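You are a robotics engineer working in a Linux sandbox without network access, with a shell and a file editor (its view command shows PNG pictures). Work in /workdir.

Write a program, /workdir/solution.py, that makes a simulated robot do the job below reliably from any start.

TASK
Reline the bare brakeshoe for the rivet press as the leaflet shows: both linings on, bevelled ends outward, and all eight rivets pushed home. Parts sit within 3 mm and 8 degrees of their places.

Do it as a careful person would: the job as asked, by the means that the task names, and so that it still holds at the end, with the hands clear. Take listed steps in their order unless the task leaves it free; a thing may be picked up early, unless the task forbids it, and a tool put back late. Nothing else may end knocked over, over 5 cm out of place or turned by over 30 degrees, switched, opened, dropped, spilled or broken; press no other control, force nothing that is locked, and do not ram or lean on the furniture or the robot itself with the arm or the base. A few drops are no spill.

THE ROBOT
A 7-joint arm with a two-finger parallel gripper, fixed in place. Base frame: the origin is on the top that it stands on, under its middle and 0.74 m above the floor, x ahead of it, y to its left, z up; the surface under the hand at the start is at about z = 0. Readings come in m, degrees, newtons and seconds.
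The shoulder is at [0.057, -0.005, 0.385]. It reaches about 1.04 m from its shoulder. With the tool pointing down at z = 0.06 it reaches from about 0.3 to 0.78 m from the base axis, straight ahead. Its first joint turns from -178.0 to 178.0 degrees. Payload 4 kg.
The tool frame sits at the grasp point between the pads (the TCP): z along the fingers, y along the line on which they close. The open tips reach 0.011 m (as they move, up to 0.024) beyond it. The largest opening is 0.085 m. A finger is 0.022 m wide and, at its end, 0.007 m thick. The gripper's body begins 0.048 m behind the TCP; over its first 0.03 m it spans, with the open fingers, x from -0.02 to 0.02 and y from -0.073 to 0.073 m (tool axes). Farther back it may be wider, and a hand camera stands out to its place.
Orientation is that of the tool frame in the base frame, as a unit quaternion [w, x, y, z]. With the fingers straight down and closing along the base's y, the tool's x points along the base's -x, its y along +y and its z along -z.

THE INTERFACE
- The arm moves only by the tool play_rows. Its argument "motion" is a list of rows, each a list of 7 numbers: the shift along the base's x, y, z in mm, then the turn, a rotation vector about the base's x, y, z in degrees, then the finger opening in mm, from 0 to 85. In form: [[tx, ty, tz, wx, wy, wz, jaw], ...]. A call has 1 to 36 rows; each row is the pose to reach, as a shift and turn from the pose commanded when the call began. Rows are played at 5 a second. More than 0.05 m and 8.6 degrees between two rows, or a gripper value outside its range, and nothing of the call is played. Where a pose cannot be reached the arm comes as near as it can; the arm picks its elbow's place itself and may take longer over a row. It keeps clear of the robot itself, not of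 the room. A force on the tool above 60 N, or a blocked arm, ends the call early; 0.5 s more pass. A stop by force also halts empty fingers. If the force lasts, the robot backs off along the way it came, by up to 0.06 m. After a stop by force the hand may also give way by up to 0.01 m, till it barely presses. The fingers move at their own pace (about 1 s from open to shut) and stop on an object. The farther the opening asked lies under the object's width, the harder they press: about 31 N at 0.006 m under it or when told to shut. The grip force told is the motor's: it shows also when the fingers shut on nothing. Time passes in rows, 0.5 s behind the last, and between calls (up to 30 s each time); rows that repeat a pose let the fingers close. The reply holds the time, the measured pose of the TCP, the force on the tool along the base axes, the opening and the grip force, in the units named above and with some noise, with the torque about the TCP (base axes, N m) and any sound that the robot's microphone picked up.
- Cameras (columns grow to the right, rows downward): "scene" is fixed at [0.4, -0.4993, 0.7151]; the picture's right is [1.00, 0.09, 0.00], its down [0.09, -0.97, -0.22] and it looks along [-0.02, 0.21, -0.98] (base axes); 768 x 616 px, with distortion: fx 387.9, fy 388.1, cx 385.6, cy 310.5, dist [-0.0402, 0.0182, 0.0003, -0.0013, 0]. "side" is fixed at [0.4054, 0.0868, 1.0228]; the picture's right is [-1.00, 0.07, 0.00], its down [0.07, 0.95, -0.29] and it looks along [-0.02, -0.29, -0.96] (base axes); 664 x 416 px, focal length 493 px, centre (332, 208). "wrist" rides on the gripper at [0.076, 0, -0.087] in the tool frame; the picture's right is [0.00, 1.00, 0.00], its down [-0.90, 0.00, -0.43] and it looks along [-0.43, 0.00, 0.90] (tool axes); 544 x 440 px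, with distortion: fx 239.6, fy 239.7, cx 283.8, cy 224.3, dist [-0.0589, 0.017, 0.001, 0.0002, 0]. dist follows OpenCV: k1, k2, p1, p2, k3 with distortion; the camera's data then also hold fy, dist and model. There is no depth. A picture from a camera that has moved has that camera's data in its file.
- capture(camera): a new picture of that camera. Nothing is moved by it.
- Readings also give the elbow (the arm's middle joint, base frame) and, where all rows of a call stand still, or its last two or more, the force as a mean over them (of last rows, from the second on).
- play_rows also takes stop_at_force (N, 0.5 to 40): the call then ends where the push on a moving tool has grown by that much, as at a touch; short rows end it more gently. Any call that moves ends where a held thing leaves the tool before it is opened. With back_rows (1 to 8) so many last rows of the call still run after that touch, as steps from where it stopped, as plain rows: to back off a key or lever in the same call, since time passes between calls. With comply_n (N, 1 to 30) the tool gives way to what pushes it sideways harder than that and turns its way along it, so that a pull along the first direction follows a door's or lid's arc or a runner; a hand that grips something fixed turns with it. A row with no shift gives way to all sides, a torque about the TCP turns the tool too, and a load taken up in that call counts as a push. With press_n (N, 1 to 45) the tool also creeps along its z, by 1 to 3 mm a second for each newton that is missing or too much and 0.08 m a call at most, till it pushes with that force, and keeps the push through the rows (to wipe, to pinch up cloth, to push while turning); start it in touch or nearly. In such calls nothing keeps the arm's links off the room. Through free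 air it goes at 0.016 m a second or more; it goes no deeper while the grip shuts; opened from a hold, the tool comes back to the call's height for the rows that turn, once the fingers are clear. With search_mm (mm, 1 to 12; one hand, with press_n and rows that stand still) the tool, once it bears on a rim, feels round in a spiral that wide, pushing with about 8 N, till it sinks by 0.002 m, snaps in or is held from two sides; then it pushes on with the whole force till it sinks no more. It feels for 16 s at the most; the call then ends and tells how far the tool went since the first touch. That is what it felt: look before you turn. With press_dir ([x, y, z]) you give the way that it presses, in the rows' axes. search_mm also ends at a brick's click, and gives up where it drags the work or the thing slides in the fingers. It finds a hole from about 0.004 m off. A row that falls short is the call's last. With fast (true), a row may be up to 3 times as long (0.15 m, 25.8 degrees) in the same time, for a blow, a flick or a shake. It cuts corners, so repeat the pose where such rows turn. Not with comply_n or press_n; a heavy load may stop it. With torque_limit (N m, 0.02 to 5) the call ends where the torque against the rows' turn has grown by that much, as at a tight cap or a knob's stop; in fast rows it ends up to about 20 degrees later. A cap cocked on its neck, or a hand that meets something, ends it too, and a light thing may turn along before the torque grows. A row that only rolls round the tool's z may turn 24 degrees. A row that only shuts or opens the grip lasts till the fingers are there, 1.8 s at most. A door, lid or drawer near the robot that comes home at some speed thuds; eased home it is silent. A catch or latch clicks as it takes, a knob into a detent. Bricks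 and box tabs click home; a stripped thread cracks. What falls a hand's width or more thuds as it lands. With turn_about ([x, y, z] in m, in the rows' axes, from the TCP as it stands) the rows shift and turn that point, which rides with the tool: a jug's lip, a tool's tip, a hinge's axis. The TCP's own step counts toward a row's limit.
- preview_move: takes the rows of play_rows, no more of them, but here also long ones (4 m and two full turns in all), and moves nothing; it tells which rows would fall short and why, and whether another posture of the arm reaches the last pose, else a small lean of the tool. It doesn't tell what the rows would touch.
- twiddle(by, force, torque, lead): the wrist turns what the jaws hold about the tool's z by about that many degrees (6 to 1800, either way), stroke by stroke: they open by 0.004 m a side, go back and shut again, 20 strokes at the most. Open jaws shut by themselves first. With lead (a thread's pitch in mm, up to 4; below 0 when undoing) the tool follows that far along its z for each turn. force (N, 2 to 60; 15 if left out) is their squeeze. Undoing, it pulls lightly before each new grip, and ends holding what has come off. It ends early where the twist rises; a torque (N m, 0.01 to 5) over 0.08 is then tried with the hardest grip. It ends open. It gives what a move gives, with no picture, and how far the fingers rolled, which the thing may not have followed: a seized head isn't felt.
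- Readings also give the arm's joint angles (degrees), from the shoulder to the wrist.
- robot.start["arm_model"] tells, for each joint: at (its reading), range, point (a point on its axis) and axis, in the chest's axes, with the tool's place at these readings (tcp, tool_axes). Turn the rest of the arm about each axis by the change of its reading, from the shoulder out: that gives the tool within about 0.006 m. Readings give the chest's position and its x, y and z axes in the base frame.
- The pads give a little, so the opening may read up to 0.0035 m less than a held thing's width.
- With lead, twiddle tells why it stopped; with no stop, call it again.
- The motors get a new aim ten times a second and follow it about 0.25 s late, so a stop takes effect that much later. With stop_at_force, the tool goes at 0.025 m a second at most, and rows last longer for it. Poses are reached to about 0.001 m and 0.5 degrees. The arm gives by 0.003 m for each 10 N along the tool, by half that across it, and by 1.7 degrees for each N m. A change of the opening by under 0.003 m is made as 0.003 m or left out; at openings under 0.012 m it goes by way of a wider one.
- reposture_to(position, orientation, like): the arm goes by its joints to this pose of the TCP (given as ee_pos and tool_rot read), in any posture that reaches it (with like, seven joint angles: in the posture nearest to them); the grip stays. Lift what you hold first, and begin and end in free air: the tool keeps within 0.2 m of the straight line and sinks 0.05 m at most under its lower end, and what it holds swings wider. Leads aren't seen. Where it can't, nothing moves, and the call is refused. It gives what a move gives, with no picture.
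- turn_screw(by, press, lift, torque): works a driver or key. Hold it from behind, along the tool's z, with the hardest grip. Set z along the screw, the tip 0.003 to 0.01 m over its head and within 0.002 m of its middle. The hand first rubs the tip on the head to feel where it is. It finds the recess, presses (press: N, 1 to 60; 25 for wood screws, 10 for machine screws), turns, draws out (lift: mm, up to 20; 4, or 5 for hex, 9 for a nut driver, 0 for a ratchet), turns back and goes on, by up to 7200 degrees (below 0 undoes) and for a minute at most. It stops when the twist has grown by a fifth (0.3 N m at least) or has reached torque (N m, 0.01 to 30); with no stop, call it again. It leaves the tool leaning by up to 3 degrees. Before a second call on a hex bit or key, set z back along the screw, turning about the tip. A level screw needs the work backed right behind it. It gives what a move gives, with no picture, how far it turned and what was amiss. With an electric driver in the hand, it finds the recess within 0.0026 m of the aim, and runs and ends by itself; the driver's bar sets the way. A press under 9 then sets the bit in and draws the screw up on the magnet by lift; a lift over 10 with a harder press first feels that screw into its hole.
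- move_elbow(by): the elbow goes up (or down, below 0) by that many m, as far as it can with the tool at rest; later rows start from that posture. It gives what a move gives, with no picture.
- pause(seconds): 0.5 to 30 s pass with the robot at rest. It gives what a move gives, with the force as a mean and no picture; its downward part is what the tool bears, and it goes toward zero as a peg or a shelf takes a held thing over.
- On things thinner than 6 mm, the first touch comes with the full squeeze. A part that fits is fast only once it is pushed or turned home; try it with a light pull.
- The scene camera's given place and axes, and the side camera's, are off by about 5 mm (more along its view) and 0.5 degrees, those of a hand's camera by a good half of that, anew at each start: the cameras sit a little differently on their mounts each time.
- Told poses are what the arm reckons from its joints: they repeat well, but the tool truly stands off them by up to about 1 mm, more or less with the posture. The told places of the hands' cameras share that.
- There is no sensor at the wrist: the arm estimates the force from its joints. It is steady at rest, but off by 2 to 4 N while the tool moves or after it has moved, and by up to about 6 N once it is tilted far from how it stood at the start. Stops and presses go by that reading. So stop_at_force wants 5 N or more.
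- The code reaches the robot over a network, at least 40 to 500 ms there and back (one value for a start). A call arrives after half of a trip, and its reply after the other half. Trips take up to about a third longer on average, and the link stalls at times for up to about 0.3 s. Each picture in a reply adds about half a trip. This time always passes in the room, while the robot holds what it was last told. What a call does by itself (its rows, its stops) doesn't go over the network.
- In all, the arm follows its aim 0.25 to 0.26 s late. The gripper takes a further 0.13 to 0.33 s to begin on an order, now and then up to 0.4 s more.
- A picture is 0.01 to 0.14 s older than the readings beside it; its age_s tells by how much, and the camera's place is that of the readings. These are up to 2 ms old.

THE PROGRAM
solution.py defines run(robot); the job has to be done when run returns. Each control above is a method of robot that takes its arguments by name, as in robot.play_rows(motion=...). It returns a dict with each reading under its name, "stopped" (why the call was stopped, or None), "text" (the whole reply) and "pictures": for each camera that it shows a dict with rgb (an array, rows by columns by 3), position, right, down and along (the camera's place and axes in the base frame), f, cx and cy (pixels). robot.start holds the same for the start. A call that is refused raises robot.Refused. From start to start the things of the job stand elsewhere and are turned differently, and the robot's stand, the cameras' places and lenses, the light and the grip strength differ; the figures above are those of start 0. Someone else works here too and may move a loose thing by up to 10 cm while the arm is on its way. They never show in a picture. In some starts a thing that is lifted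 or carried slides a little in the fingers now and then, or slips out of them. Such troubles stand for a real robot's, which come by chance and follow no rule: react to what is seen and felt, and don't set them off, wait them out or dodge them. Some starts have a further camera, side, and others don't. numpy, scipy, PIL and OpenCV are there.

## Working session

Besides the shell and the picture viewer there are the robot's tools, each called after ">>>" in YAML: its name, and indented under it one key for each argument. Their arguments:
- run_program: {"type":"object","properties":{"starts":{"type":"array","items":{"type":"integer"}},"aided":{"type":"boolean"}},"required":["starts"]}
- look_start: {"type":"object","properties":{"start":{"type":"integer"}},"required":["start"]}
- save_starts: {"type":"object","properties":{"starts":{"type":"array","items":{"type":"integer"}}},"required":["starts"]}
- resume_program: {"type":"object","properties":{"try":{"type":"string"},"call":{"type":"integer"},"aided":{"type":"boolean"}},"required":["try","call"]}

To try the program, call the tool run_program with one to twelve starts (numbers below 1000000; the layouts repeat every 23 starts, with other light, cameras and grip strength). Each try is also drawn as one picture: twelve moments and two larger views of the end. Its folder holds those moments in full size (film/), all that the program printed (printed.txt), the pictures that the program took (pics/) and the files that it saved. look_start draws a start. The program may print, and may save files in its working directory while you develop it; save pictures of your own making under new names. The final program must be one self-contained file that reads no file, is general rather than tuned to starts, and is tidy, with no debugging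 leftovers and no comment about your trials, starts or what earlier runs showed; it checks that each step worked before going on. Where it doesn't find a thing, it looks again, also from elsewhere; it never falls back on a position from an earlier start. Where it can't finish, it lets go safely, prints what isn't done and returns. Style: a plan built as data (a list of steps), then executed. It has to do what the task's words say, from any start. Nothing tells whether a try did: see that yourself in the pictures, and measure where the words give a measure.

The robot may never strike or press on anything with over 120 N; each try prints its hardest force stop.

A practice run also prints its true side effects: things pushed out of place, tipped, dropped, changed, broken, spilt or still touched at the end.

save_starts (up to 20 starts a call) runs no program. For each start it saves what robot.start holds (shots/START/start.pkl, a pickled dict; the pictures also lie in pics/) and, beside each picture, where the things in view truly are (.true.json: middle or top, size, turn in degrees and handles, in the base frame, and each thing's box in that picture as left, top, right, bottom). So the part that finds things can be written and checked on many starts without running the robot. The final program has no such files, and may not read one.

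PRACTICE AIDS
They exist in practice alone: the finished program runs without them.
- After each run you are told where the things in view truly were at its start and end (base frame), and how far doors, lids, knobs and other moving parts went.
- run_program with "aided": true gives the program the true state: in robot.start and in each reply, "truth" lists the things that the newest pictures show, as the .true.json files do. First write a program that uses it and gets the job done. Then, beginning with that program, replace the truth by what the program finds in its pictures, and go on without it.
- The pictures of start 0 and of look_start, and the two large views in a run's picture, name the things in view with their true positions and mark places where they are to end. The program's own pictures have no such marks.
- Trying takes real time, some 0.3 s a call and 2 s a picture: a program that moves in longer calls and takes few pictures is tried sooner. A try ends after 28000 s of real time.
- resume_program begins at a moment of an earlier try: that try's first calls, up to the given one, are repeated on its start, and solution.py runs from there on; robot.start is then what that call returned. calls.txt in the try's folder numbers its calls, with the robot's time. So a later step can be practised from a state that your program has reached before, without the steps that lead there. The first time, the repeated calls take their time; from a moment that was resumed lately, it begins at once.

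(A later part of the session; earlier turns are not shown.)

>>> resume_program:
  try: "049_start163"
  call: 108

```text
start 163: the program ran to its end; ended at 215 s after 0 calls; force stops 0; side effects: rl lining is still touched; picture: runs/051_start163/film.png
truly, at the start (base frame, m): brake lining middle [0.185, 0.515, 0.017], turned 14.0 degrees; lining rivet middle [0.402, 0.624, 0.024], turned -171.0 degrees; lining rivet middle [0.295, 0.539, 0.024], turned 27.0 degrees; lining rivet middle [0.313, 0.592, 0.024], turned -179.0 degrees; lining rivet middle [0.395, 0.53, 0.024], turned -176.0 degrees; brake lining middle [0.23, 0.016, 0.023], turned -90.0 degrees; lining rivet middle [0.409, 0.025, 0.024], turned 31.0 degrees; lining rivet middle [0.309, -0.041, 0.024], turned -134.0 degrees; lining rivet middle [0.404, -0.067, 0.024], turned -178.0 degrees; lining rivet middle [0.337, 0.055, 0.017], turned -81.0 degrees; bare brakeshoe middle [0.265, 0.28, 0.054], turned -90.0 degrees; lining board middle [0.305, 0.28, 0.011], turned -90.0 degrees
truly, at the end (base frame, m): brake lining middle [0.264, 0.343, 0.081], turned 90.0 degrees; lining rivet middle [0.402, 0.624, 0.024], turned -171.0 degrees; lining rivet middle [0.28, 0.37, 0.064], turned 10.0 degrees; lining rivet middle [0.313, 0.592, 0.024], turned -179.0 degrees; lining rivet middle [0.25, 0.313, 0.088], turned -147.0 degrees; brake lining middle [0.23, 0.016, 0.023], turned -90.0 degrees; lining rivet middle [0.409, 0.025, 0.024], turned 31.0 degrees; lining rivet middle [0.309, -0.041, 0.024], turned -134.0 degrees; lining rivet middle [0.404, -0.067, 0.024], turned -178.0 degrees; lining rivet middle [0.337, 0.055, 0.017], turned -81.0 degrees; bare brakeshoe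 middle [0.265, 0.28, 0.053], turned -90.0 degrees; lining board middle [0.305, 0.28, 0.011], turned -90.0 degrees; lining leaflet middle [0.559, 0.271, 0.133], turned -90.0 degrees
t: 214.6
ee_pos: [0.2785, 0.3891, 0.095]
tool_rot: [0.014, 0.05, 0.956, -0.29]
force: [-1.6, 4.9, 16.1]
moment: [-0.08, -0.03, 0.08]
finger_gap: 0.0
gripper_force: 20.0
joint angles: [56.5, 66.9, -25.4, 69.8, 32.0, 83.6, 85.4]
elbow: [0.278, 0.319, 0.5518]
joints allow a turn about the tool's z of: [320.0, -110.0]
chest position: [-0.0, -0.0002, 0.3849]
chest axes: [[1.0, 0.0, 0.0002], [0.0, 1.0, 0.0002], [-0.0002, -0.0002, 1.0]]
```

>>> resume_program:
  try: "049_start163"
  call: 106

```text
start 163: the program ran to its end; ended at 209 s after 0 calls; force stops 0; side effects: none; picture: runs/052_start163/film.png
truly, at the start (base frame, m): brake lining middle [0.185, 0.515, 0.017], turned 14.0 degrees; lining rivet middle [0.402, 0.624, 0.024], turned -171.0 degrees; lining rivet middle [0.295, 0.539, 0.024], turned 27.0 degrees; lining rivet middle [0.313, 0.592, 0.024], turned -179.0 degrees; lining rivet middle [0.395, 0.53, 0.024], turned -176.0 degrees; brake lining middle [0.23, 0.016, 0.023], turned -90.0 degrees; lining rivet middle [0.409, 0.025, 0.024], turned 31.0 degrees; lining rivet middle [0.309, -0.041, 0.024], turned -134.0 degrees; lining rivet middle [0.404, -0.067, 0.024], turned -178.0 degrees; lining rivet middle [0.337, 0.055, 0.017], turned -81.0 degrees; bare brakeshoe middle [0.265, 0.28, 0.054], turned -90.0 degrees; lining board middle [0.305, 0.28, 0.011], turned -90.0 degrees
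truly, at the end (base frame, m): brake lining middle [0.264, 0.343, 0.081], turned 90.0 degrees; lining rivet middle [0.402, 0.624, 0.024], turned -171.0 degrees; lining rivet middle [0.279, 0.376, 0.072], turned 19.0 degrees; lining rivet middle [0.313, 0.592, 0.024], turned -179.0 degrees; lining rivet middle [0.25, 0.313, 0.088], turned -147.0 degrees; brake lining middle [0.23, 0.016, 0.023], turned -90.0 degrees; lining rivet middle [0.409, 0.025, 0.024], turned 31.0 degrees; lining rivet middle [0.309, -0.041, 0.024], turned -134.0 degrees; lining rivet middle [0.404, -0.067, 0.024], turned -178.0 degrees; lining rivet middle [0.337, 0.055, 0.017], turned -81.0 degrees; bare brakeshoe middle [0.265, 0.28, 0.054], turned -90.0 degrees; lining board middle [0.305, 0.28, 0.011], turned -90.0 degrees; lining leaflet middle [0.559, 0.271, 0.133], turned -90.0 degrees
t: 208.6
ee_pos: [0.2788, 0.3966, 0.1041]
tool_rot: [0.016, 0.051, 0.957, -0.286]
force: [0.4, 0.2, -0.7]
moment: [-0.06, -0.09, -0.17]
finger_gap: 0.0
gripper_force: 24.1
joint angles: [56.8, 66.3, -25.7, 68.7, 31.7, 84.6, 85.6]
elbow: [0.275, 0.318, 0.5558]
joints allow a turn about the tool's z of: [320.0, -100.0]
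chest position: [0.0001, -0.0001, 0.3849]
chest axes: [[1.0, 0.0, 0.0], [0.0, 1.0, 0.0], [0.0, 0.0, 1.0]]
stopped in row 13: the force on the tool changed by as much as was asked; the commanded pose now lies on the row's line, as far along as the tool got
```

>>> resume_program:
  try: "049_start163"
  call: 110

```text
start 163: the program ran to its end; ended at 218 s after 0 calls; force stops 0; side effects: none; picture: runs/053_start163/film.png
truly, at the start (base frame, m): brake lining middle [0.185, 0.515, 0.017], turned 14.0 degrees; lining rivet middle [0.402, 0.624, 0.024], turned -171.0 degrees; lining rivet middle [0.295, 0.539, 0.024], turned 27.0 degrees; lining rivet middle [0.313, 0.592, 0.024], turned -179.0 degrees; lining rivet middle [0.395, 0.53, 0.024], turned -176.0 degrees; brake lining middle [0.23, 0.016, 0.023], turned -90.0 degrees; lining rivet middle [0.409, 0.025, 0.024], turned 31.0 degrees; lining rivet middle [0.309, -0.041, 0.024], turned -134.0 degrees; lining rivet middle [0.404, -0.067, 0.024], turned -178.0 degrees; lining rivet middle [0.337, 0.055, 0.017], turned -81.0 degrees; bare brakeshoe middle [0.265, 0.28, 0.054], turned -90.0 degrees; lining board middle [0.305, 0.28, 0.011], turned -90.0 degrees
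truly, at the end (base frame, m): brake lining middle [0.264, 0.343, 0.081], turned 90.0 degrees; lining rivet middle [0.402, 0.624, 0.024], turned -171.0 degrees; lining rivet middle [0.28, 0.37, 0.064], turned 10.0 degrees; lining rivet middle [0.313, 0.592, 0.024], turned -179.0 degrees; lining rivet middle [0.25, 0.313, 0.088], turned -147.0 degrees; brake lining middle [0.23, 0.016, 0.023], turned -90.0 degrees; lining rivet middle [0.409, 0.025, 0.024], turned 31.0 degrees; lining rivet middle [0.309, -0.041, 0.024], turned -134.0 degrees; lining rivet middle [0.404, -0.067, 0.024], turned -178.0 degrees; lining rivet middle [0.337, 0.055, 0.017], turned -81.0 degrees; bare brakeshoe middle [0.265, 0.28, 0.054], turned -90.0 degrees; lining board middle [0.305, 0.28, 0.011], turned -90.0 degrees; lining leaflet middle [0.559, 0.271, 0.133], turned -90.0 degrees
t: 217.9
ee_pos: [0.2789, 0.4008, 0.1102]
tool_rot: [0.014, 0.05, 0.956, -0.29]
force: [-0.7, 1.5, -0.2]
moment: [-0.18, -0.13, -0.04]
finger_gap: 0.0
gripper_force: 24.1
joint angles: [57.2, 66.5, -25.7, 66.9, 31.4, 86.6, 86.3]
elbow: [0.273, 0.32, 0.5548]
joints allow a turn about the tool's z of: [320.0, -100.0]
chest position: [0.0001, -0.0001, 0.3849]
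chest axes: [[1.0, 0.0, 0.0], [0.0, 1.0, 0.0], [0.0, 0.0, 1.0]]
```

```bash
cd /workdir && cat src/*.py > solution.py
```

```text
(no output)
```

```bash
cd /workdir && cat src/20_view.py src/30_shoe.py
```

```text
# ---------------------------------------------------------------- pictures

class View:
    """A picture with its camera's lens and pose; for the wrist camera also the hand's state."""

    def __init__(self, picture, tool=None, gap=None, mount=None):
        self.rgb = np.asarray(picture["rgb"], np.float32)
        self.focus = np.array([picture["f"], picture.get("fy", picture["f"])])
        self.centre = np.array([picture["cx"], picture["cy"]]) - 0.5
        self.dist = np.array(picture.get("dist", np.zeros(5)), float)
        self.tool, self.gap = tool, gap
        self.camera = told_camera(picture)
        self.open = np.zeros(self.rgb.shape[:2], np.float32)
        self.open[3:-3, 3:-3] = 1
        if tool is not None:
            self.seat(mount)

    def seat(self, mount):
        """Places the camera on the hand, and blanks what the gripper hides."""
        self.camera = self.tool @ mount
        self.open[3:-3, 3:-3] = 1
        self.open = self.without(carry(self.tool, hull) for hull in finger_hulls(self.gap)).open

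    def without(self, hulls):
        """The picture with these convex things blanked."""
        view = copy.copy(self)
        view.open = self.open.copy()
        for hull in hulls:
            cv2.fillConvexPoly(view.open, cv2.convexHull(np.round(self.project(hull)).astype(np.int32)), 0)
        return view

    def project(self, points, camera=None):
        camera = self.camera if camera is None else camera
        local = (points - at(camera)) @ camera[:3, :3]
        depth = np.maximum(local[..., 2], 1)
        x, y = np.clip(local[..., 0] / depth, -9, 9), np.clip(local[..., 1] / depth, -9, 9)
        r2 = np.minimum(x * x + y * y, 4)
        k1, k2, p1, p2, k3 = self.dist
        gain = 1 + r2 * (k1 + r2 * (k2 + r2 * k3))
        bent = (x * gain + 2 * p1 * x * y + p2 * (r2 + 2 * x * x), y * gain + p1 * (r2 + 2 * y * y) + 2 * p2 * x * y)
        return np.stack(bent, -1) * self.focus + self.centre

    def rays(self, pixels):
        """The slopes of the pixels' rays in the camera's frame."""
        return cv2.undistortPoints(((pixels - self.centre) / self.focus)[:, None], np.eye(3), self.dist)[:, 0]

    def read(self, layer, points):
        """A layer's values at these points, and whether the picture shows them."""
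        pixels = self.project(points)
        return sample(layer, pixels), sample(self.open, pixels) > 0.99

    def blueness(self):
        """How much bluer each pixel is than the bench's wood, which is the warmest large thing in any light."""
        red, _, blue = cv2.split(cv2.GaussianBlur(self.rgb, (0, 0), 1))
        balance = (blue - red) / (blue + red + 10)
        return balance - np.percentile(balance, 5)

    def tints(self):
        """For each pixel its yellowness, its redness and its brightness."""
        red, green, blue = cv2.split(np.log(cv2.GaussianBlur(self.rgb, (0, 0), 0.8) + 8))
        return np.dstack([green - blue, red - green, green])

    def lightness(self):
        return np.log(self.rgb.mean(2) + 10)


def told_camera(picture):
    pose = shift(*np.array(picture["position"]) * 1000)
    left, _, right = np.linalg.svd(np.c_[picture["right"], picture["down"], picture["along"]])
    pose[:3, :3] = left @ right
    return pose


def finger_hulls(gap):
    """Corners of the convex pieces of the gripper that the wrist camera sees."""
    tip, half = tip_reach(gap), gap / 2
    hulls = [cloud((-22, 22), (-75, 75), (-75, -46))]
    for side in (-1, 1):
        pieces = (cloud((-11.5, 11.5), (half - 0.3, half + 8.5), (tip - 40, tip + 1)),
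                  cloud((-9, 9), (half, half + 16), (tip - 40, tip - 3)),
                  np.r_[cloud((-16, 16), (half, half + 22), (tip - 50, tip - 35)),
                        cloud((-21, 21), (4, 75), (-70, -60)),
                        cloud((-16, 16), (half + 36,), (tip - 42,))])
        hulls += [piece * (1, side, 1) for piece in pieces]
    return hulls


def sample(layer, pixels):
    if layer.ndim == 3:
        return np.stack([sample(layer[..., k], pixels) for k in range(layer.shape[2])], -1)
    return ndimage.map_coordinates(layer, [pixels[..., 1], pixels[..., 0]], order=1, mode="nearest")


def vote(views, layers, points):
    """The mean of the layers at these points over the pictures that show them, and the number of those."""
    values, seen = np.array([view.read(layer, points) for view, layer in zip(views, layers)]).swapaxes(0, 1)
    return (values * seen).sum(0) / np.maximum(seen.sum(0), 1), seen.sum(0)


def ramp(value, low, high):
    return np.clip((value - low) / (high - low), 0, 1)


def disc(width):
    return cv2.getStructuringElement(cv2.MORPH_ELLIPSE, (width, width))


def prominence(layer, width):
    """How far spots that are narrower than this stand out from all round them."""
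    ground = cv2.erode(layer, disc(width))
    for _ in range(2 * width):
        ground = np.minimum(cv2.dilate(ground, np.ones((3, 3))), layer)
    return layer - ground


def specks(layer, width):
    """The layer without its patches that are longer than this."""
    _, labels, stats, _ = cv2.connectedComponentsWithStats((layer > 0.15).astype(np.uint8))
    return layer * (stats[:, 2:4].max(1) <= width)[labels]


def peaks(score, spacing, least):
    """The cells of the local maxima of a map, best first."""
    cells = np.argwhere((score == ndimage.maximum_filter(score, spacing)) & (score > least))
    return sorted(map(tuple, cells), key=lambda cell: -score[cell])


# ---------------------------------------------------------------- edge models
# A model is an array with one row for each edge point: its place, its tangent, the normal of its face,
# the normal of the narrow flank below it, and how squarely (a cosine) the face has to be seen for the
# edge to count. Where a flank is only just in view, its upper edge is lost beside its lower one.

def edge(points, tangents, normals, facing, flank=(0, 0, 0)):
    return np.c_[np.hstack(np.broadcast_arrays(points, tangents, normals, flank)), np.full(len(points), facing)]


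def line_edge(a, b, count, normal, facing=0.3, flank=(0, 0, 0)):
    a, b = np.array(a, float), np.array(b, float)
    return edge(np.linspace(a, b, count + 2)[1:-1], unit(b - a), normal, facing, flank)


def arc_edge(radius, angles, y, normal=None, facing=0.35, flank=(0, 0, 0)):
    normal = on_arc(1, angles, 0) if normal is None else normal
    return edge(on_arc(radius, angles, y), on_arc(1, angles + 90, 0), normal, facing, flank)


def circle_edge(radius, count, facing=0.45):
    angles = np.arange(count) * 360 / count
    spokes = np.c_[cos(angles), sin(angles), 0 * angles]
    return edge(spokes * radius, np.cross(UP, spokes), UP, facing)


def posed(pose, model):
    directions = model[:, 3:12].reshape(-1, 3) @ pose[:3, :3].T
    return np.c_[carry(pose, model[:, :3]), directions.reshape(-1, 9), model[:, 12]]


def cradle_model():
    edges = []
    for a in (-1, 1):
        edges.append(line_edge((a * CRADLE_X, -CRADLE_Y, CRADLE_TOP), (a * CRADLE_X, CRADLE_Y, CRADLE_TOP), 16, UP))
        edges += [line_edge((a * CRADLE_X, b, CRADLE_TOP), (a * 100, b, CRADLE_TOP), 9, UP)
                  for b in (-CRADLE_Y, CRADLE_Y)]
    return np.vstack(edges)


def shoe_model():
    edges = [posed(SHOE_AXIS, arc_edge(SHOE_RADIUS, np.linspace(-42, 42, 50), y)) for y in (-HALF_WIDTH, HALF_WIDTH)]
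    holes = [posed(mouth @ shift(z=-THICKNESS), circle_edge(HOLE_RADIUS, 14)) for mouth in MOUTHS]
    return np.vstack(edges + holes + [cradle_model()])


def lining_outline():
    slope, edges = on_arc(1, LINING_ARC + 18, 0), []
    square_end, thin_end = on_arc(1, -LINING_ARC - 90, 0), on_arc(1, LINING_ARC + 90, 0)
    for radius, angle, *face in ((LINING_RADIUS, -LINING_ARC, on_arc(1, -LINING_ARC, 0), 0.15),
                                 (SHOE_RADIUS, -LINING_ARC, square_end, 0.15),
                                 (BEVEL_RADIUS, BEVEL_END, slope, 0.15, thin_end),
                                 (SHOE_RADIUS, BEVEL_END, thin_end, 0)):
        edges.append(line_edge(on_arc(radius, angle, -HALF_WIDTH), on_arc(radius, angle, HALF_WIDTH), 20, *face))
    for y in (-HALF_WIDTH, HALF_WIDTH):
        flank = (0, np.sign(y), 0)
        bevel = on_arc(LINING_RADIUS, BEVEL_START, y), on_arc(BEVEL_RADIUS, LINING_ARC, y)
        edges += [arc_edge(LINING_RADIUS, np.linspace(1 - LINING_ARC, BEVEL_START - 0.5, 30), y, flank=flank),
                  arc_edge(SHOE_RADIUS, np.linspace(1 - LINING_ARC, LINING_ARC - 1, 30), y, flank, 0),
                  line_edge(*bevel, 6, slope, 0.15, flank)]
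    return posed(shift(z=-LINING_RADIUS), np.vstack(edges))


def lining_back_outline():
    """From behind, a lining's two ends look alike."""
    angles, edges = np.linspace(1 - LINING_ARC, LINING_ARC - 1, 30), []
    for way in (-1, 1):
        end = way * (LINING_ARC + BEVEL_END) / 2
        edges += [line_edge(*on_arc(SHOE_RADIUS, end, (-HALF_WIDTH, HALF_WIDTH)), 9, on_arc(-1, end, 0), 0.15),
                  arc_edge(SHOE_RADIUS, angles, way * HALF_WIDTH, on_arc(-1, angles, 0), flank=(0, way, 0))]
    return posed(shift(z=-LINING_RADIUS), np.vstack(edges))


def pad_model(gap):
    """The pale side faces of the two finger pads, in the tool's frame."""
    tip, edges = tip_reach(gap), []
    for side in (-1, 1):
        inner, outer = side * (gap / 2 + 1.3), side * (gap / 2 + 6.7)
        edges += [line_edge((PAD_HALF, y, tip), (PAD_HALF, y, tip - PAD_LENGTH), 14, (1, 0, 0)) for y in (inner, outer)]
        edges.append(line_edge((PAD_HALF, inner, tip - PAD_LENGTH), (PAD_HALF, outer, tip - PAD_LENGTH), 8, (1, 0, 0)))
    return np.vstack(edges)


SHOE_EDGES = shoe_model()
BORE_EDGES = np.vstack([posed(bore, circle_edge(BORE_RADIUS, 18, 0.25)) for bore in BORES])
LINING_EDGES = np.r_[lining_outline(), BORE_EDGES]
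HOLE_EDGES = np.vstack([posed(bore @ OTHER_FACE, circle_edge(HOLE_RADIUS - 0.25, 14)) for bore in BORES])
BACK_EDGES = np.r_[lining_back_outline(), HOLE_EDGES]


@dataclass
class Match:
    """Where a picture shows edges near those of a model."""
    rows: np.ndarray
    pixels: np.ndarray
    across: np.ndarray
    expected: int

    def misses(self, view, points, camera=None):
        return ((view.project(points[self.rows], camera) - self.pixels) * self.across).sum(1)


def match_edges(view, model, reach, contrast=7):
    """Looks for a colour step within reach (pixels) of each visible point of a posed model."""
    pixels = view.project(model[:, :3])
    to_camera = unit(at(view.camera) - model[:, :3])
    face, flank = (to_camera * model[:, 6:9]).sum(1), (to_camera * model[:, 9:12]).sum(1)
    rows = np.flatnonzero((face > model[:, 12]) & ((flank <= 0) | (flank > 0.4)) & (sample(view.open, pixels) > 0.99))
    pixels = pixels[rows]
    along = unit(view.project(model[rows, :3] + 0.3 * model[rows, 3:6]) - pixels)
    across = along[:, ::-1] * (-1, 1)
    offsets = np.arange(-reach - 1.5, reach + 1.6, 0.5)
    line = pixels[:, None] + across[:, None] * offsets[:, None]
    colours = sum(sample(view.rgb, line + k * along[:, None]) for k in (-0.6, 0.6)) / 2
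    steps = norm(colours[:, 4:] - colours[:, :-4])
    offsets, before, step, after = offsets[3:-3], steps[:, :-2], steps[:, 1:-1], steps[:, 2:]
    crest = (step >= before) & (step > after) & (step > contrast) & (sample(view.open, line[:, 3:-3]) > 0.99)
    best = (crest * step * np.exp(-0.5 * (offsets / reach) ** 2)).argmax(1)
    pick = np.arange(len(rows)), best
    offset = offsets[best] + 0.25 * (before - after)[pick] / np.minimum((before - 2 * step + after)[pick], -1e-6)
    found = crest[pick]
    return Match(rows[found], (pixels + across * offset[:, None])[found], across[found], len(rows))


def settle(misses, change, slack, tolerance):
    """A few robust Gauss-Newton steps; slack is how far each unknown may stray from zero."""
    slack = np.maximum(np.array(slack, float), 1e-4)
    error = misses(change)
    slopes = np.stack([(misses(change + step) - error) / 0.01 for step in np.eye(len(change)) * 0.01], 1)
    step = np.zeros(len(change))
    for _ in range(6):
        weighted = slopes.T / (1 + ((error + slopes @ step) / tolerance) ** 2)
        step = -np.linalg.solve(weighted @ slopes + np.diag(slack ** -2), weighted @ error + change / slack ** 2)
    return change + step


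def best_of(fits):
    """The best of several fits; each begins with its pose and its merit."""
    return max(fits, key=lambda fit: fit[1], default=(None, 0))


def edge_support(views, model, contrast=7):
    """The share of a posed model's edges that the pictures confirm."""
    matches = [match_edges(view, model, 1.5, contrast) for view in views]
    misses = np.concatenate([match.misses(view, model[:, :3]) for view, match in zip(views, matches)])
    return np.exp(-0.5 * (misses / 0.7) ** 2).sum() / max(sum(match.expected for match in matches), len(model) / 4)


def fit_edges(views, model, guess, slack, reaches=(6, 4, 3, 2, 1.5)):
    """Fits a model's pose to pictures. Gives the pose and its support."""
    change = np.zeros(6)

    def misses(trial):
        points = carry(nudge(guess, trial), model[:, :3])
        return np.concatenate([match.misses(view, points) for view, match in zip(views, matches)])

    for reach in reaches:
        matches = [match_edges(view, posed(nudge(guess, change), model), reach) for view in views]
        change = settle(misses, change, slack, reach / 4)
    return nudge(guess, change), edge_support(views, posed(nudge(guess, change), model))


# ---------------------------------------------------------------- finding the shoe

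def pattern_mean(maps, points, yaw, cell):
    """For each cell, the mean over a turned pattern of points round it; there is a map for each height."""
    offsets = np.round(carry(turn(z=yaw), points)[:, :2] / cell).astype(int)
    return sum(np.roll(maps[z], -offset, (0, 1)) for offset, z in zip(offsets, points[:, 2])) / len(points)


def shoe_guesses(views, centre, span, cell):
    """Likely board poses, best first: a dark arch on a blue plate with wood all round."""
    rim = np.r_[cloud(np.linspace(-135, 135, 8), (-38, 38), (CRADLE_TOP,)),
                cloud((-141, 141), (-25, 0, 25), (CRADLE_TOP,))]
    around = np.r_[cloud(np.linspace(-140, 140, 6), (-62, 62), (BOARD_TOP,)),
                   cloud((-168, 168), (-35, 0, 35), (BOARD_TOP,))]
    arch = np.round(carry(SHOE_AXIS, on_arc(SHOE_RADIUS, *cloud((-36, -22, -7, 7, 22, 36), (-19, 19)).T)))
    steps = np.arange(-span, span + 1, cell)
    floor = grid(centre[0] + steps, centre[1] + steps, (0,))[:, :, 0]
    yaws = np.arange(0, 180, 3)
    scores = np.zeros((len(yaws),) + floor.shape[:2], np.float32)
    for view in views:
        blueness, lightness = view.blueness(), view.lightness()
        wood = ramp(blueness, 0.16, 0.06)
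        dark = ramp(np.average(lightness, weights=wood + 1e-6) - lightness, 0, 0.4) * ramp(blueness, 0.34, 0.24)
        patterns = []
        for layer, points in ((ramp(blueness, 0.23, 0.35), rim), (wood, around), (dark, arch)):
            patterns.append(({z: np.prod(view.read(layer, floor + z * UP), 0) for z in set(points[:, 2])}, points))
        for score, yaw in zip(scores, yaws):
            blue_rim, wood_around, dark_arch = (pattern_mean(maps, points, yaw, cell) for maps, points in patterns)
            score += blue_rim * wood_around ** 3 * dark_arch
    guesses = []
    for cell_index in peaks(scores.max(0), round(150 / cell), 0.05)[:3]:
        board = shift(*floor[cell_index]) @ turn(z=yaws[scores.argmax(0)[cell_index]])
        guesses.append(board if at(inv(board))[1] < 0 else board @ turn(z=180))
    return guesses


def sighting(view, board):
    """The board's pose as one picture shows it, even if the camera sits well off its told place."""
    return best_of(fit_edges([view], SHOE_EDGES, board @ shift(*offset), (20, 20, 8, 0.5, 0.5, 3), (10, 8, 5, 3, 2))
                   for offset in cloud((-14, 0, 14), range(-21, 22, 7)))[0]


def calibrate(views, board, mount):
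    """Fits the board's pose, the wrist camera's seat and the arm's small errors to the shoe and the finger pads."""
    slack = [20, 20, 0.7, 0, 0, 5] + [3, 3, 5, 0.3, 0.3, 0.3] + [0.3] * 3 * len(views)
    board = shift(*at(board)[:2]) @ turn(z=bearing(board[:3, 0]))
    pads = [posed(view.tool, pad_model(view.gap)) for view in views]
    change = np.zeros(len(slack))
    for view in views:
        view.seat(mount)

    def models(trial):
        shoes = [posed(shift(*error) @ nudge(board, trial[:6]), SHOE_EDGES) for error in trial[12:].reshape(-1, 3)]
        return [np.vstack([shoe, pad]) if reach < 4 else shoe for shoe, pad in zip(shoes, pads)]

    def misses(trial):
        return np.concatenate([match.misses(view, model[:, :3], view.tool @ nudge(mount, trial[6:12]))
                               for view, model, match in zip(views, models(trial), matches)])

    sightings = [match_edges(view, posed(sighting(view, board), SHOE_EDGES), 2) for view in views]
    for reach in (40, 12, 8, 6, 4, 3, 3, 2, 1.5, 1.5):
        matches = sightings if reach > 8 else [match_edges(*pair, reach) for pair in zip(views, models(change))]
        change = settle(misses, change, slack, reach / 4)
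        for view in views:
            view.seat(nudge(mount, change[6:12]))
    support = (abs(misses(change)) < 1).sum() / max(1, sum(match.expected for match in matches))
    return nudge(board, change[:6]), nudge(mount, change[6:12]), support


def board_tint(views, board):
    """The colour of the board behind the shoe."""
    wood = carry(board, cloud(np.arange(-200, 200, 8), np.arange(70, 170, 8), (BOARD_TOP,)))
    return np.median(np.vstack([tints[seen] for tints, seen in (view.read(view.tints(), wood) for view in views)]), 0)
```

```bash
cd /workdir && cat src/40_parts.py src/45_things.py
```

```text
# ---------------------------------------------------------------- finding linings

LINING_SEEN = 0.6


def face_up(lining):
    return axis(lining)[2] > 0


def hole_patterns(view):
    """The rays to each four dark spots that are spaced like a lining's holes."""
    pits = cv2.morphologyEx(cv2.GaussianBlur(view.lightness(), (0, 0), 1), cv2.MORPH_BLACKHAT, disc(31))
    warm = ramp(view.blueness(), 0.2, 0.1)
    tan = np.maximum(cv2.blur(warm, (31, 31)), cv2.blur(warm, (9, 9))) > 0.6
    cells = peaks(cv2.GaussianBlur(pits, (0, 0), 3) * view.open * tan, 15, 0.2)[:50]
    spots = np.array(cells, float).reshape(-1, 2)[:, ::-1]
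    pairs = [(a, b) for a, b in itertools.combinations(spots, 2) if 16 < norm(b - a) < 80]
    for (a, b), (c, d) in itertools.combinations(pairs, 2):
        c, d = (c, d) if (b - a) @ (d - c) > 0 else (d, c)
        along, across = (c + d - a - b) / 2, (b + d - a - c) / 2
        area = along[1] * across[0] - along[0] * across[1]
        if norm(b - a - d + c) < 0.4 * norm(across) and 1.2 < abs(area) / (across @ across) < 3.4:
            yield view.rays(np.array([a, b, c, d] if area > 0 else [b, a, d, c]))


def lining_guesses(view):
    """Poses that explain such spots by a lining's face or back: as it seems, and level with its ends swapped."""
    faces = (LINING_RADIUS, shift(z=5), 130), (SHOE_RADIUS, shift(z=-3) @ OTHER_FACE, ON_SHOE)
    for (radius, to_lining, highest), rays in itertools.product(faces, hole_patterns(view)):
        holes = cloud((-1, 1), (-1, 1), (0,)) * (radius * sin(HOLE_ARC), HOLE_Y, 0)
        _, turns, places, errors = cv2.solvePnPGeneric(holes, rays, np.eye(3), None, flags=cv2.SOLVEPNP_IPPE)
        for rotation, place, error in zip(turns, places, np.ravel(errors)):
            pose = view.camera @ shift(*place.ravel()) @ turn(*np.degrees(rotation.ravel()))
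            if error * view.focus[0] < 2 and -5 < at(pose)[2] < highest and axis(pose)[2] > 0.4:
                yield pose @ to_lining
                yield shift(*at(pose)) @ turn(z=bearing(-pose[:3, 0])) @ to_lining


def fit_lining(views, guess, slack, reaches=(6, 4, 3, 2, 1.5)):
    """A lining's pose and its support. Its sides match anywhere along its arc, so the bores have to match too."""
    edges, bores, longest = (LINING_EDGES, BORE_EDGES, np.inf) if face_up(guess) else (BACK_EDGES, HOLE_EDGES, 3)
    pose, support = fit_edges(views, edges, guess, slack, np.minimum(reaches, longest))
    return pose, min(support, edge_support(views, posed(pose, bores), contrast=20))


def fit_either_way(views, guess):
    """The better of the two ways round that a lining may lie: its pose and its support."""
    fits = [fit_lining(views, guess @ turn(z=spin), (5, 5, 5, 5, 5, 5)) for spin in (0, 180)]
    return max(fits, key=lambda fit: edge_support(views, posed(fit[0], LINING_EDGES)))


def find_linings(views, hints=(), lone_support=np.inf):
    """The poses of the linings in these pictures, either way up.

    Hints are poses at which one is expected. With more than the lone support, one picture is enough.
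    """
    fits, lone, found = [fit_either_way(views, pose) for pose in hints], [], []
    for view in views:
        for guess in lining_guesses(view):
            if not any(near(guess, pose, 40) and support > 0.75 for pose, support in fits):
                pose, support = fit_lining([view], guess, (8, 8, 12, 10, 10, 6), (8, 6, 4, 3, 2))
                if support > 0.33:
                    fits.append(fit_either_way(views, pose))
                    lone.append(fit_either_way([view], pose))
    for group, least in ((fits, LINING_SEEN), (lone, lone_support)):
        for pose, support in sorted(group, key=lambda fit: -fit[1]):
            if support > least and not any(near(pose, other, 40) for other in found):
                found.append(pose)
    return found


# ---------------------------------------------------------------- finding rivets

def cylinder(radius, low, high, count=24):
    rim = circle_edge(radius, count)[:, :3]
    return np.r_[rim + low * UP, rim + high * UP]


RIVET_HULLS = (cylinder(HEAD_RADIUS, -HEAD_HALF, HEAD_HALF),
               np.r_[cylinder(SHANK_RADIUS, CHAMFER - SHANK_END, -HEAD_HALF),
                     cylinder(SHANK_RADIUS - CHAMFER, -SHANK_END, 0, 12)])
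RIVET_MIDDLE = -8 * UP
RIVET_TOP = cylinder(HEAD_RADIUS + 0.5, HEAD_HALF, HEAD_HALF + 4)


def standing(place):
    return shift(*place) @ shift(z=SHANK_END)


def head_down(place):
    return shift(*place) @ shift(z=HEAD_HALF) @ turn(y=180)


def lying(place, yaw):
    """A rivet on its side, with its head towards this bearing."""
    return shift(*place) @ turn(z=yaw) @ shift(-RIVET_MIDDLE[2], 0, HEAD_RADIUS + 0.2) @ turn(y=81)


def inside_rivet(view, pose, pixels):
    """How far each pixel lies inside the outline of a rivet at this pose."""
    head, end = view.project(carry(pose, [(0, 0, 0), (0, 0, -SHANK_END)]))
    angles = bearing(end - head) + np.arange(0, 360, 15)
    normals = np.array([cos(angles), sin(angles)])
    spread = normals.T @ pixels.T
    outlines = [(view.project(carry(pose, hull)) @ normals).max(0) for hull in RIVET_HULLS]
    return np.maximum(*((outline[:, None] - spread).min(0) for outline in outlines))


class Brass:
    """Where a picture shows brass: yellower than the board, a pale sheen beside that, or a small glint."""

    def __init__(self, view, board_tint, glints=True):
        yellow, red, bright = cv2.split(view.tints() - board_tint)
        matt = ramp(yellow, 0.1, 0.3)
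        pale = ramp(-red, -0.03, 0) * ramp(yellow, -0.3, -0.15) * cv2.dilate(matt, disc(9))
        sheen = pale * ramp(cv2.morphologyEx(bright, cv2.MORPH_TOPHAT, disc(11)), 0.04, 0.12)
        white = ramp(bright, 0, 0.1) * ramp(-red, 0.02, 0.06) * ramp(yellow, -0.45, -0.35)
        burnt_out, rise = ramp(view.rgb[..., 1], 246, 252), prominence(bright, 31)
        glint = specks(white * ramp(rise, 0.06, 0.16), 45) + specks(burnt_out * ramp(rise, 0.04, 0.1), 45)
        self.view = view
        self.share = np.minimum(matt + (sheen + glint) * glints, 1)

    def patch(self, pose, radius=19):
        """The pixels round a rivet, with their shares of brass."""
        middle = carry(pose, RIVET_MIDDLE)
        half = int(min(radius * self.view.focus[0] / max(carry(inv(self.view.camera), middle)[2], 60), 50))
        offsets = cloud(range(-half, half + 1), range(-half, half + 1))
        pixels = np.round(self.view.project(middle)) + offsets[norm(offsets) <= half]
        pixels = pixels[sample(self.view.open, pixels) > 0.99]
        return self.view, pixels, sample(self.share, pixels)


def rivet_score(patches, pose):
    """How much brass a rivet at this pose explains, and its support: 1 if brass fills its outline and ends there."""
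    depth = np.concatenate([inside_rivet(view, pose, pixels) for view, pixels, _ in patches])
    share = np.concatenate([share for _, _, share in patches])
    cover, halo = ramp(depth, -1, 1), (depth > -4.5) & (depth < -2)
    gain = cover @ (2 * share - cover)
    return gain, gain / max(cover @ cover, 60) - 2 * share[halo].sum() / max(halo.sum(), 1)


def fit_rivet(maps, guess, slack):
    """Fits a rivet's outline to the brass. Gives the pose, the brass explained and the support."""
    patches = [brass.patch(guess) for brass in maps]
    change = np.zeros(6)

    def misses(trial):
        return np.concatenate([ramp(inside_rivet(view, nudge(guess, trial), pixels), -softness, softness) - share
                               for view, pixels, share in patches])

    for softness in (3, 3, 2, 2, 1.5, 1, 1, 1):
        change = settle(misses, change, slack, 2)
    return nudge(guess, change), *rivet_score(patches, nudge(guess, change))


def brass_spots(maps, floor):
    """The places of a grid over which the pictures agree on brass, best first."""
    views, layers = [brass.view for brass in maps], [np.log(brass.share + 0.05) for brass in maps]
    score = 0
    for height in (3, 7, 12, 17, 22):
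        agreed, count = vote(views, layers, floor + height * UP)
        score = np.maximum(score, ndimage.gaussian_filter(np.exp(agreed) * (count > 1), 1.5))
    return [floor[cell] for cell in peaks(score, 7, 0.25)[:24]]


def rivet_at(maps, place):
    """The best of the ways that a rivet may rest at a place, as fit_rivet gives it."""
    patches = [brass.patch(standing(place), 25) for brass in maps]
    on_side = [lying(place, yaw) @ shift(z=slide) for yaw in range(0, 360, 20) for slide in (-6, 0)]
    on_side = sorted(on_side, key=lambda pose: -rivet_score(patches, pose)[0])
    reverse = next(pose for pose in on_side if axis(pose) @ axis(on_side[0]) < 0)
    fits = [fit_rivet(maps, pose, (4, 4, 2, 1, 1, 0)) for pose in (standing(place), head_down(place))]
    fits += [fit_rivet(maps, pose, (2, 4, 4, 15, 3, 0)) for pose in (on_side[0], reverse)]
    pose, gain, support = best_of(fits)
    aslant = [shift(*at(pose)) @ turn(z=yaw) @ turn(y=tilt) for yaw in range(0, 360, 30) for tilt in (30, 55, 120)]
    likeliest = max(aslant + [pose], key=lambda guess: rivet_score(patches, guess)[0])
    propped = fit_rivet(maps, likeliest, (4, 4, 4, 20, 20, 0))
    return propped if propped[1] > 1.05 * gain + 10 and propped[2] > 0.55 else (pose, gain, support)


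def grounded(pose, board):
    """A rivet's pose, set down on the table, the board or the cradle plate if it is nearly there."""
    lowest = carry(inv(board) @ pose, np.vstack(RIVET_HULLS))[:, 2].min()
    drop = min((lowest - floor for floor in (0, BOARD_TOP, CRADLE_TOP)), key=abs)
    return shift(z=-drop) @ pose if abs(drop) < 5 else pose


def in_hole(pose):
    """Whether a rivet (in the board's frame) stands in one of the shoe's holes."""
    return any(norm(at(inv(mouth) @ pose)[:2]) < 4 and angle_between(axis(mouth), axis(pose)) < 40 for mouth in MOUTHS)


def find_rivets(maps, board, places):
    """The poses of the loose rivets at these places, the surest first."""
    fits = [rivet_at(maps, place) for place in places]
    found = []
    for pose, _, support in sorted(fits, key=lambda fit: -fit[1]):
        if support > 0.4 and all(norm(carry(pose, RIVET_MIDDLE) - carry(other, RIVET_MIDDLE)) > 11 for other in found):
            found.append(grounded(pose, board))
    return [pose for pose in found if not in_hole(inv(board) @ pose)]


def brass_in_bore(maps, bore):
    """The share of a bore's mouth that shows brass, or glares as brightly as the lining round it; None if hidden."""
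    mouth = carry(bore, np.vstack([cylinder(radius, -1, -1, 8) for radius in (1.5, 3, 4)]))
    surround, layers = carry(bore, cylinder(BORE_RADIUS + 3, 0, 0)), []
    for brass in maps:
        lightness = brass.view.lightness()
        lining = np.percentile(brass.view.read(lightness, surround)[0], 75)
        layers.append(np.maximum(brass.share, lightness > lining - 0.15))
    share, count = vote([brass.view for brass in maps], layers, mouth)
    return np.average(share, weights=count) if count.mean() > 0.7 else None


# ---------------------------------------------------------------- finding what stands in the way

def on_leaflet(across, up):
    return carry(turn(x=-LEAFLET_LEAN), cloud(across, (0,), up))


def leaflet_points(views, board, board_tint):
    """The leaflet, found by its white margin; no points if the pictures don't show it."""
    cell, half = 3, LEAFLET_HALF
    tints = [view.tints() - board_tint for view in views]
    whites = [ramp(-tint[..., 0], 0.08, 0.15) * ramp(tint[..., 2], -0.05, 0.15) for tint in tints]
    margin, beside = (np.round(np.r_[on_leaflet(np.linspace(10 - half, half - 10, 12), (inset,)),
                                     on_leaflet((inset - half, half - inset), (15, 35, 55, 75, 95))])
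                      for inset in (4, -5))
    floor = grid(np.arange(-540, 541, cell), np.arange(60, 480, cell), (0,))[:, :, 0]
    maps = {z: vote(views, whites, carry(board, floor + z * UP))[0] for z in {*margin[:, 2], *beside[:, 2]}}
    yaws = np.arange(-24, 25, 1.0)
    scores = np.array([pattern_mean(maps, margin, yaw, cell) - pattern_mean(maps, beside, yaw, cell) for yaw in yaws])
    best = np.unravel_index(scores.argmax(), scores.shape)
    pose = board @ shift(*floor[best[1:]]) @ turn(z=yaws[best[0]])
    sheet = np.r_[on_leaflet(np.linspace(-half, half, 54), np.arange(0, 60, 8)),
                  on_leaflet(np.linspace(-half, half, 22), np.linspace(70, LEAFLET_LENGTH, 13))]
    return carry(pose, sheet) if scores[best] > 0.25 else np.empty((0, 3))


def cloth_points(views, board):
    """The outside of the heap that looks blue from everywhere, apart from the cradle."""
    floor = grid(np.arange(-640, 641, 6), np.arange(-200, 280, 6), (0,))[:, :, 0]
    layers = [ramp(view.blueness(), 0.26, 0.36) for view in views]
    heap = (abs(floor[..., 0]) > CRADLE_X + 40) | (abs(floor[..., 1]) > CRADLE_Y + 40)
    points = []
    for height in range(6, 135, 8):
        blue, count = vote(views, layers, carry(board, floor[heap] + height * UP))
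        heap[heap] = (blue > 0.85) & (count > 1)
        heap = ndimage.binary_fill_holes(heap)
        inner = ndimage.binary_erosion(heap)
        points.append(floor[heap & ~inner] + height * UP)
        heap = inner
    return carry(board, np.vstack(points + [floor[heap] + height * UP]))
```

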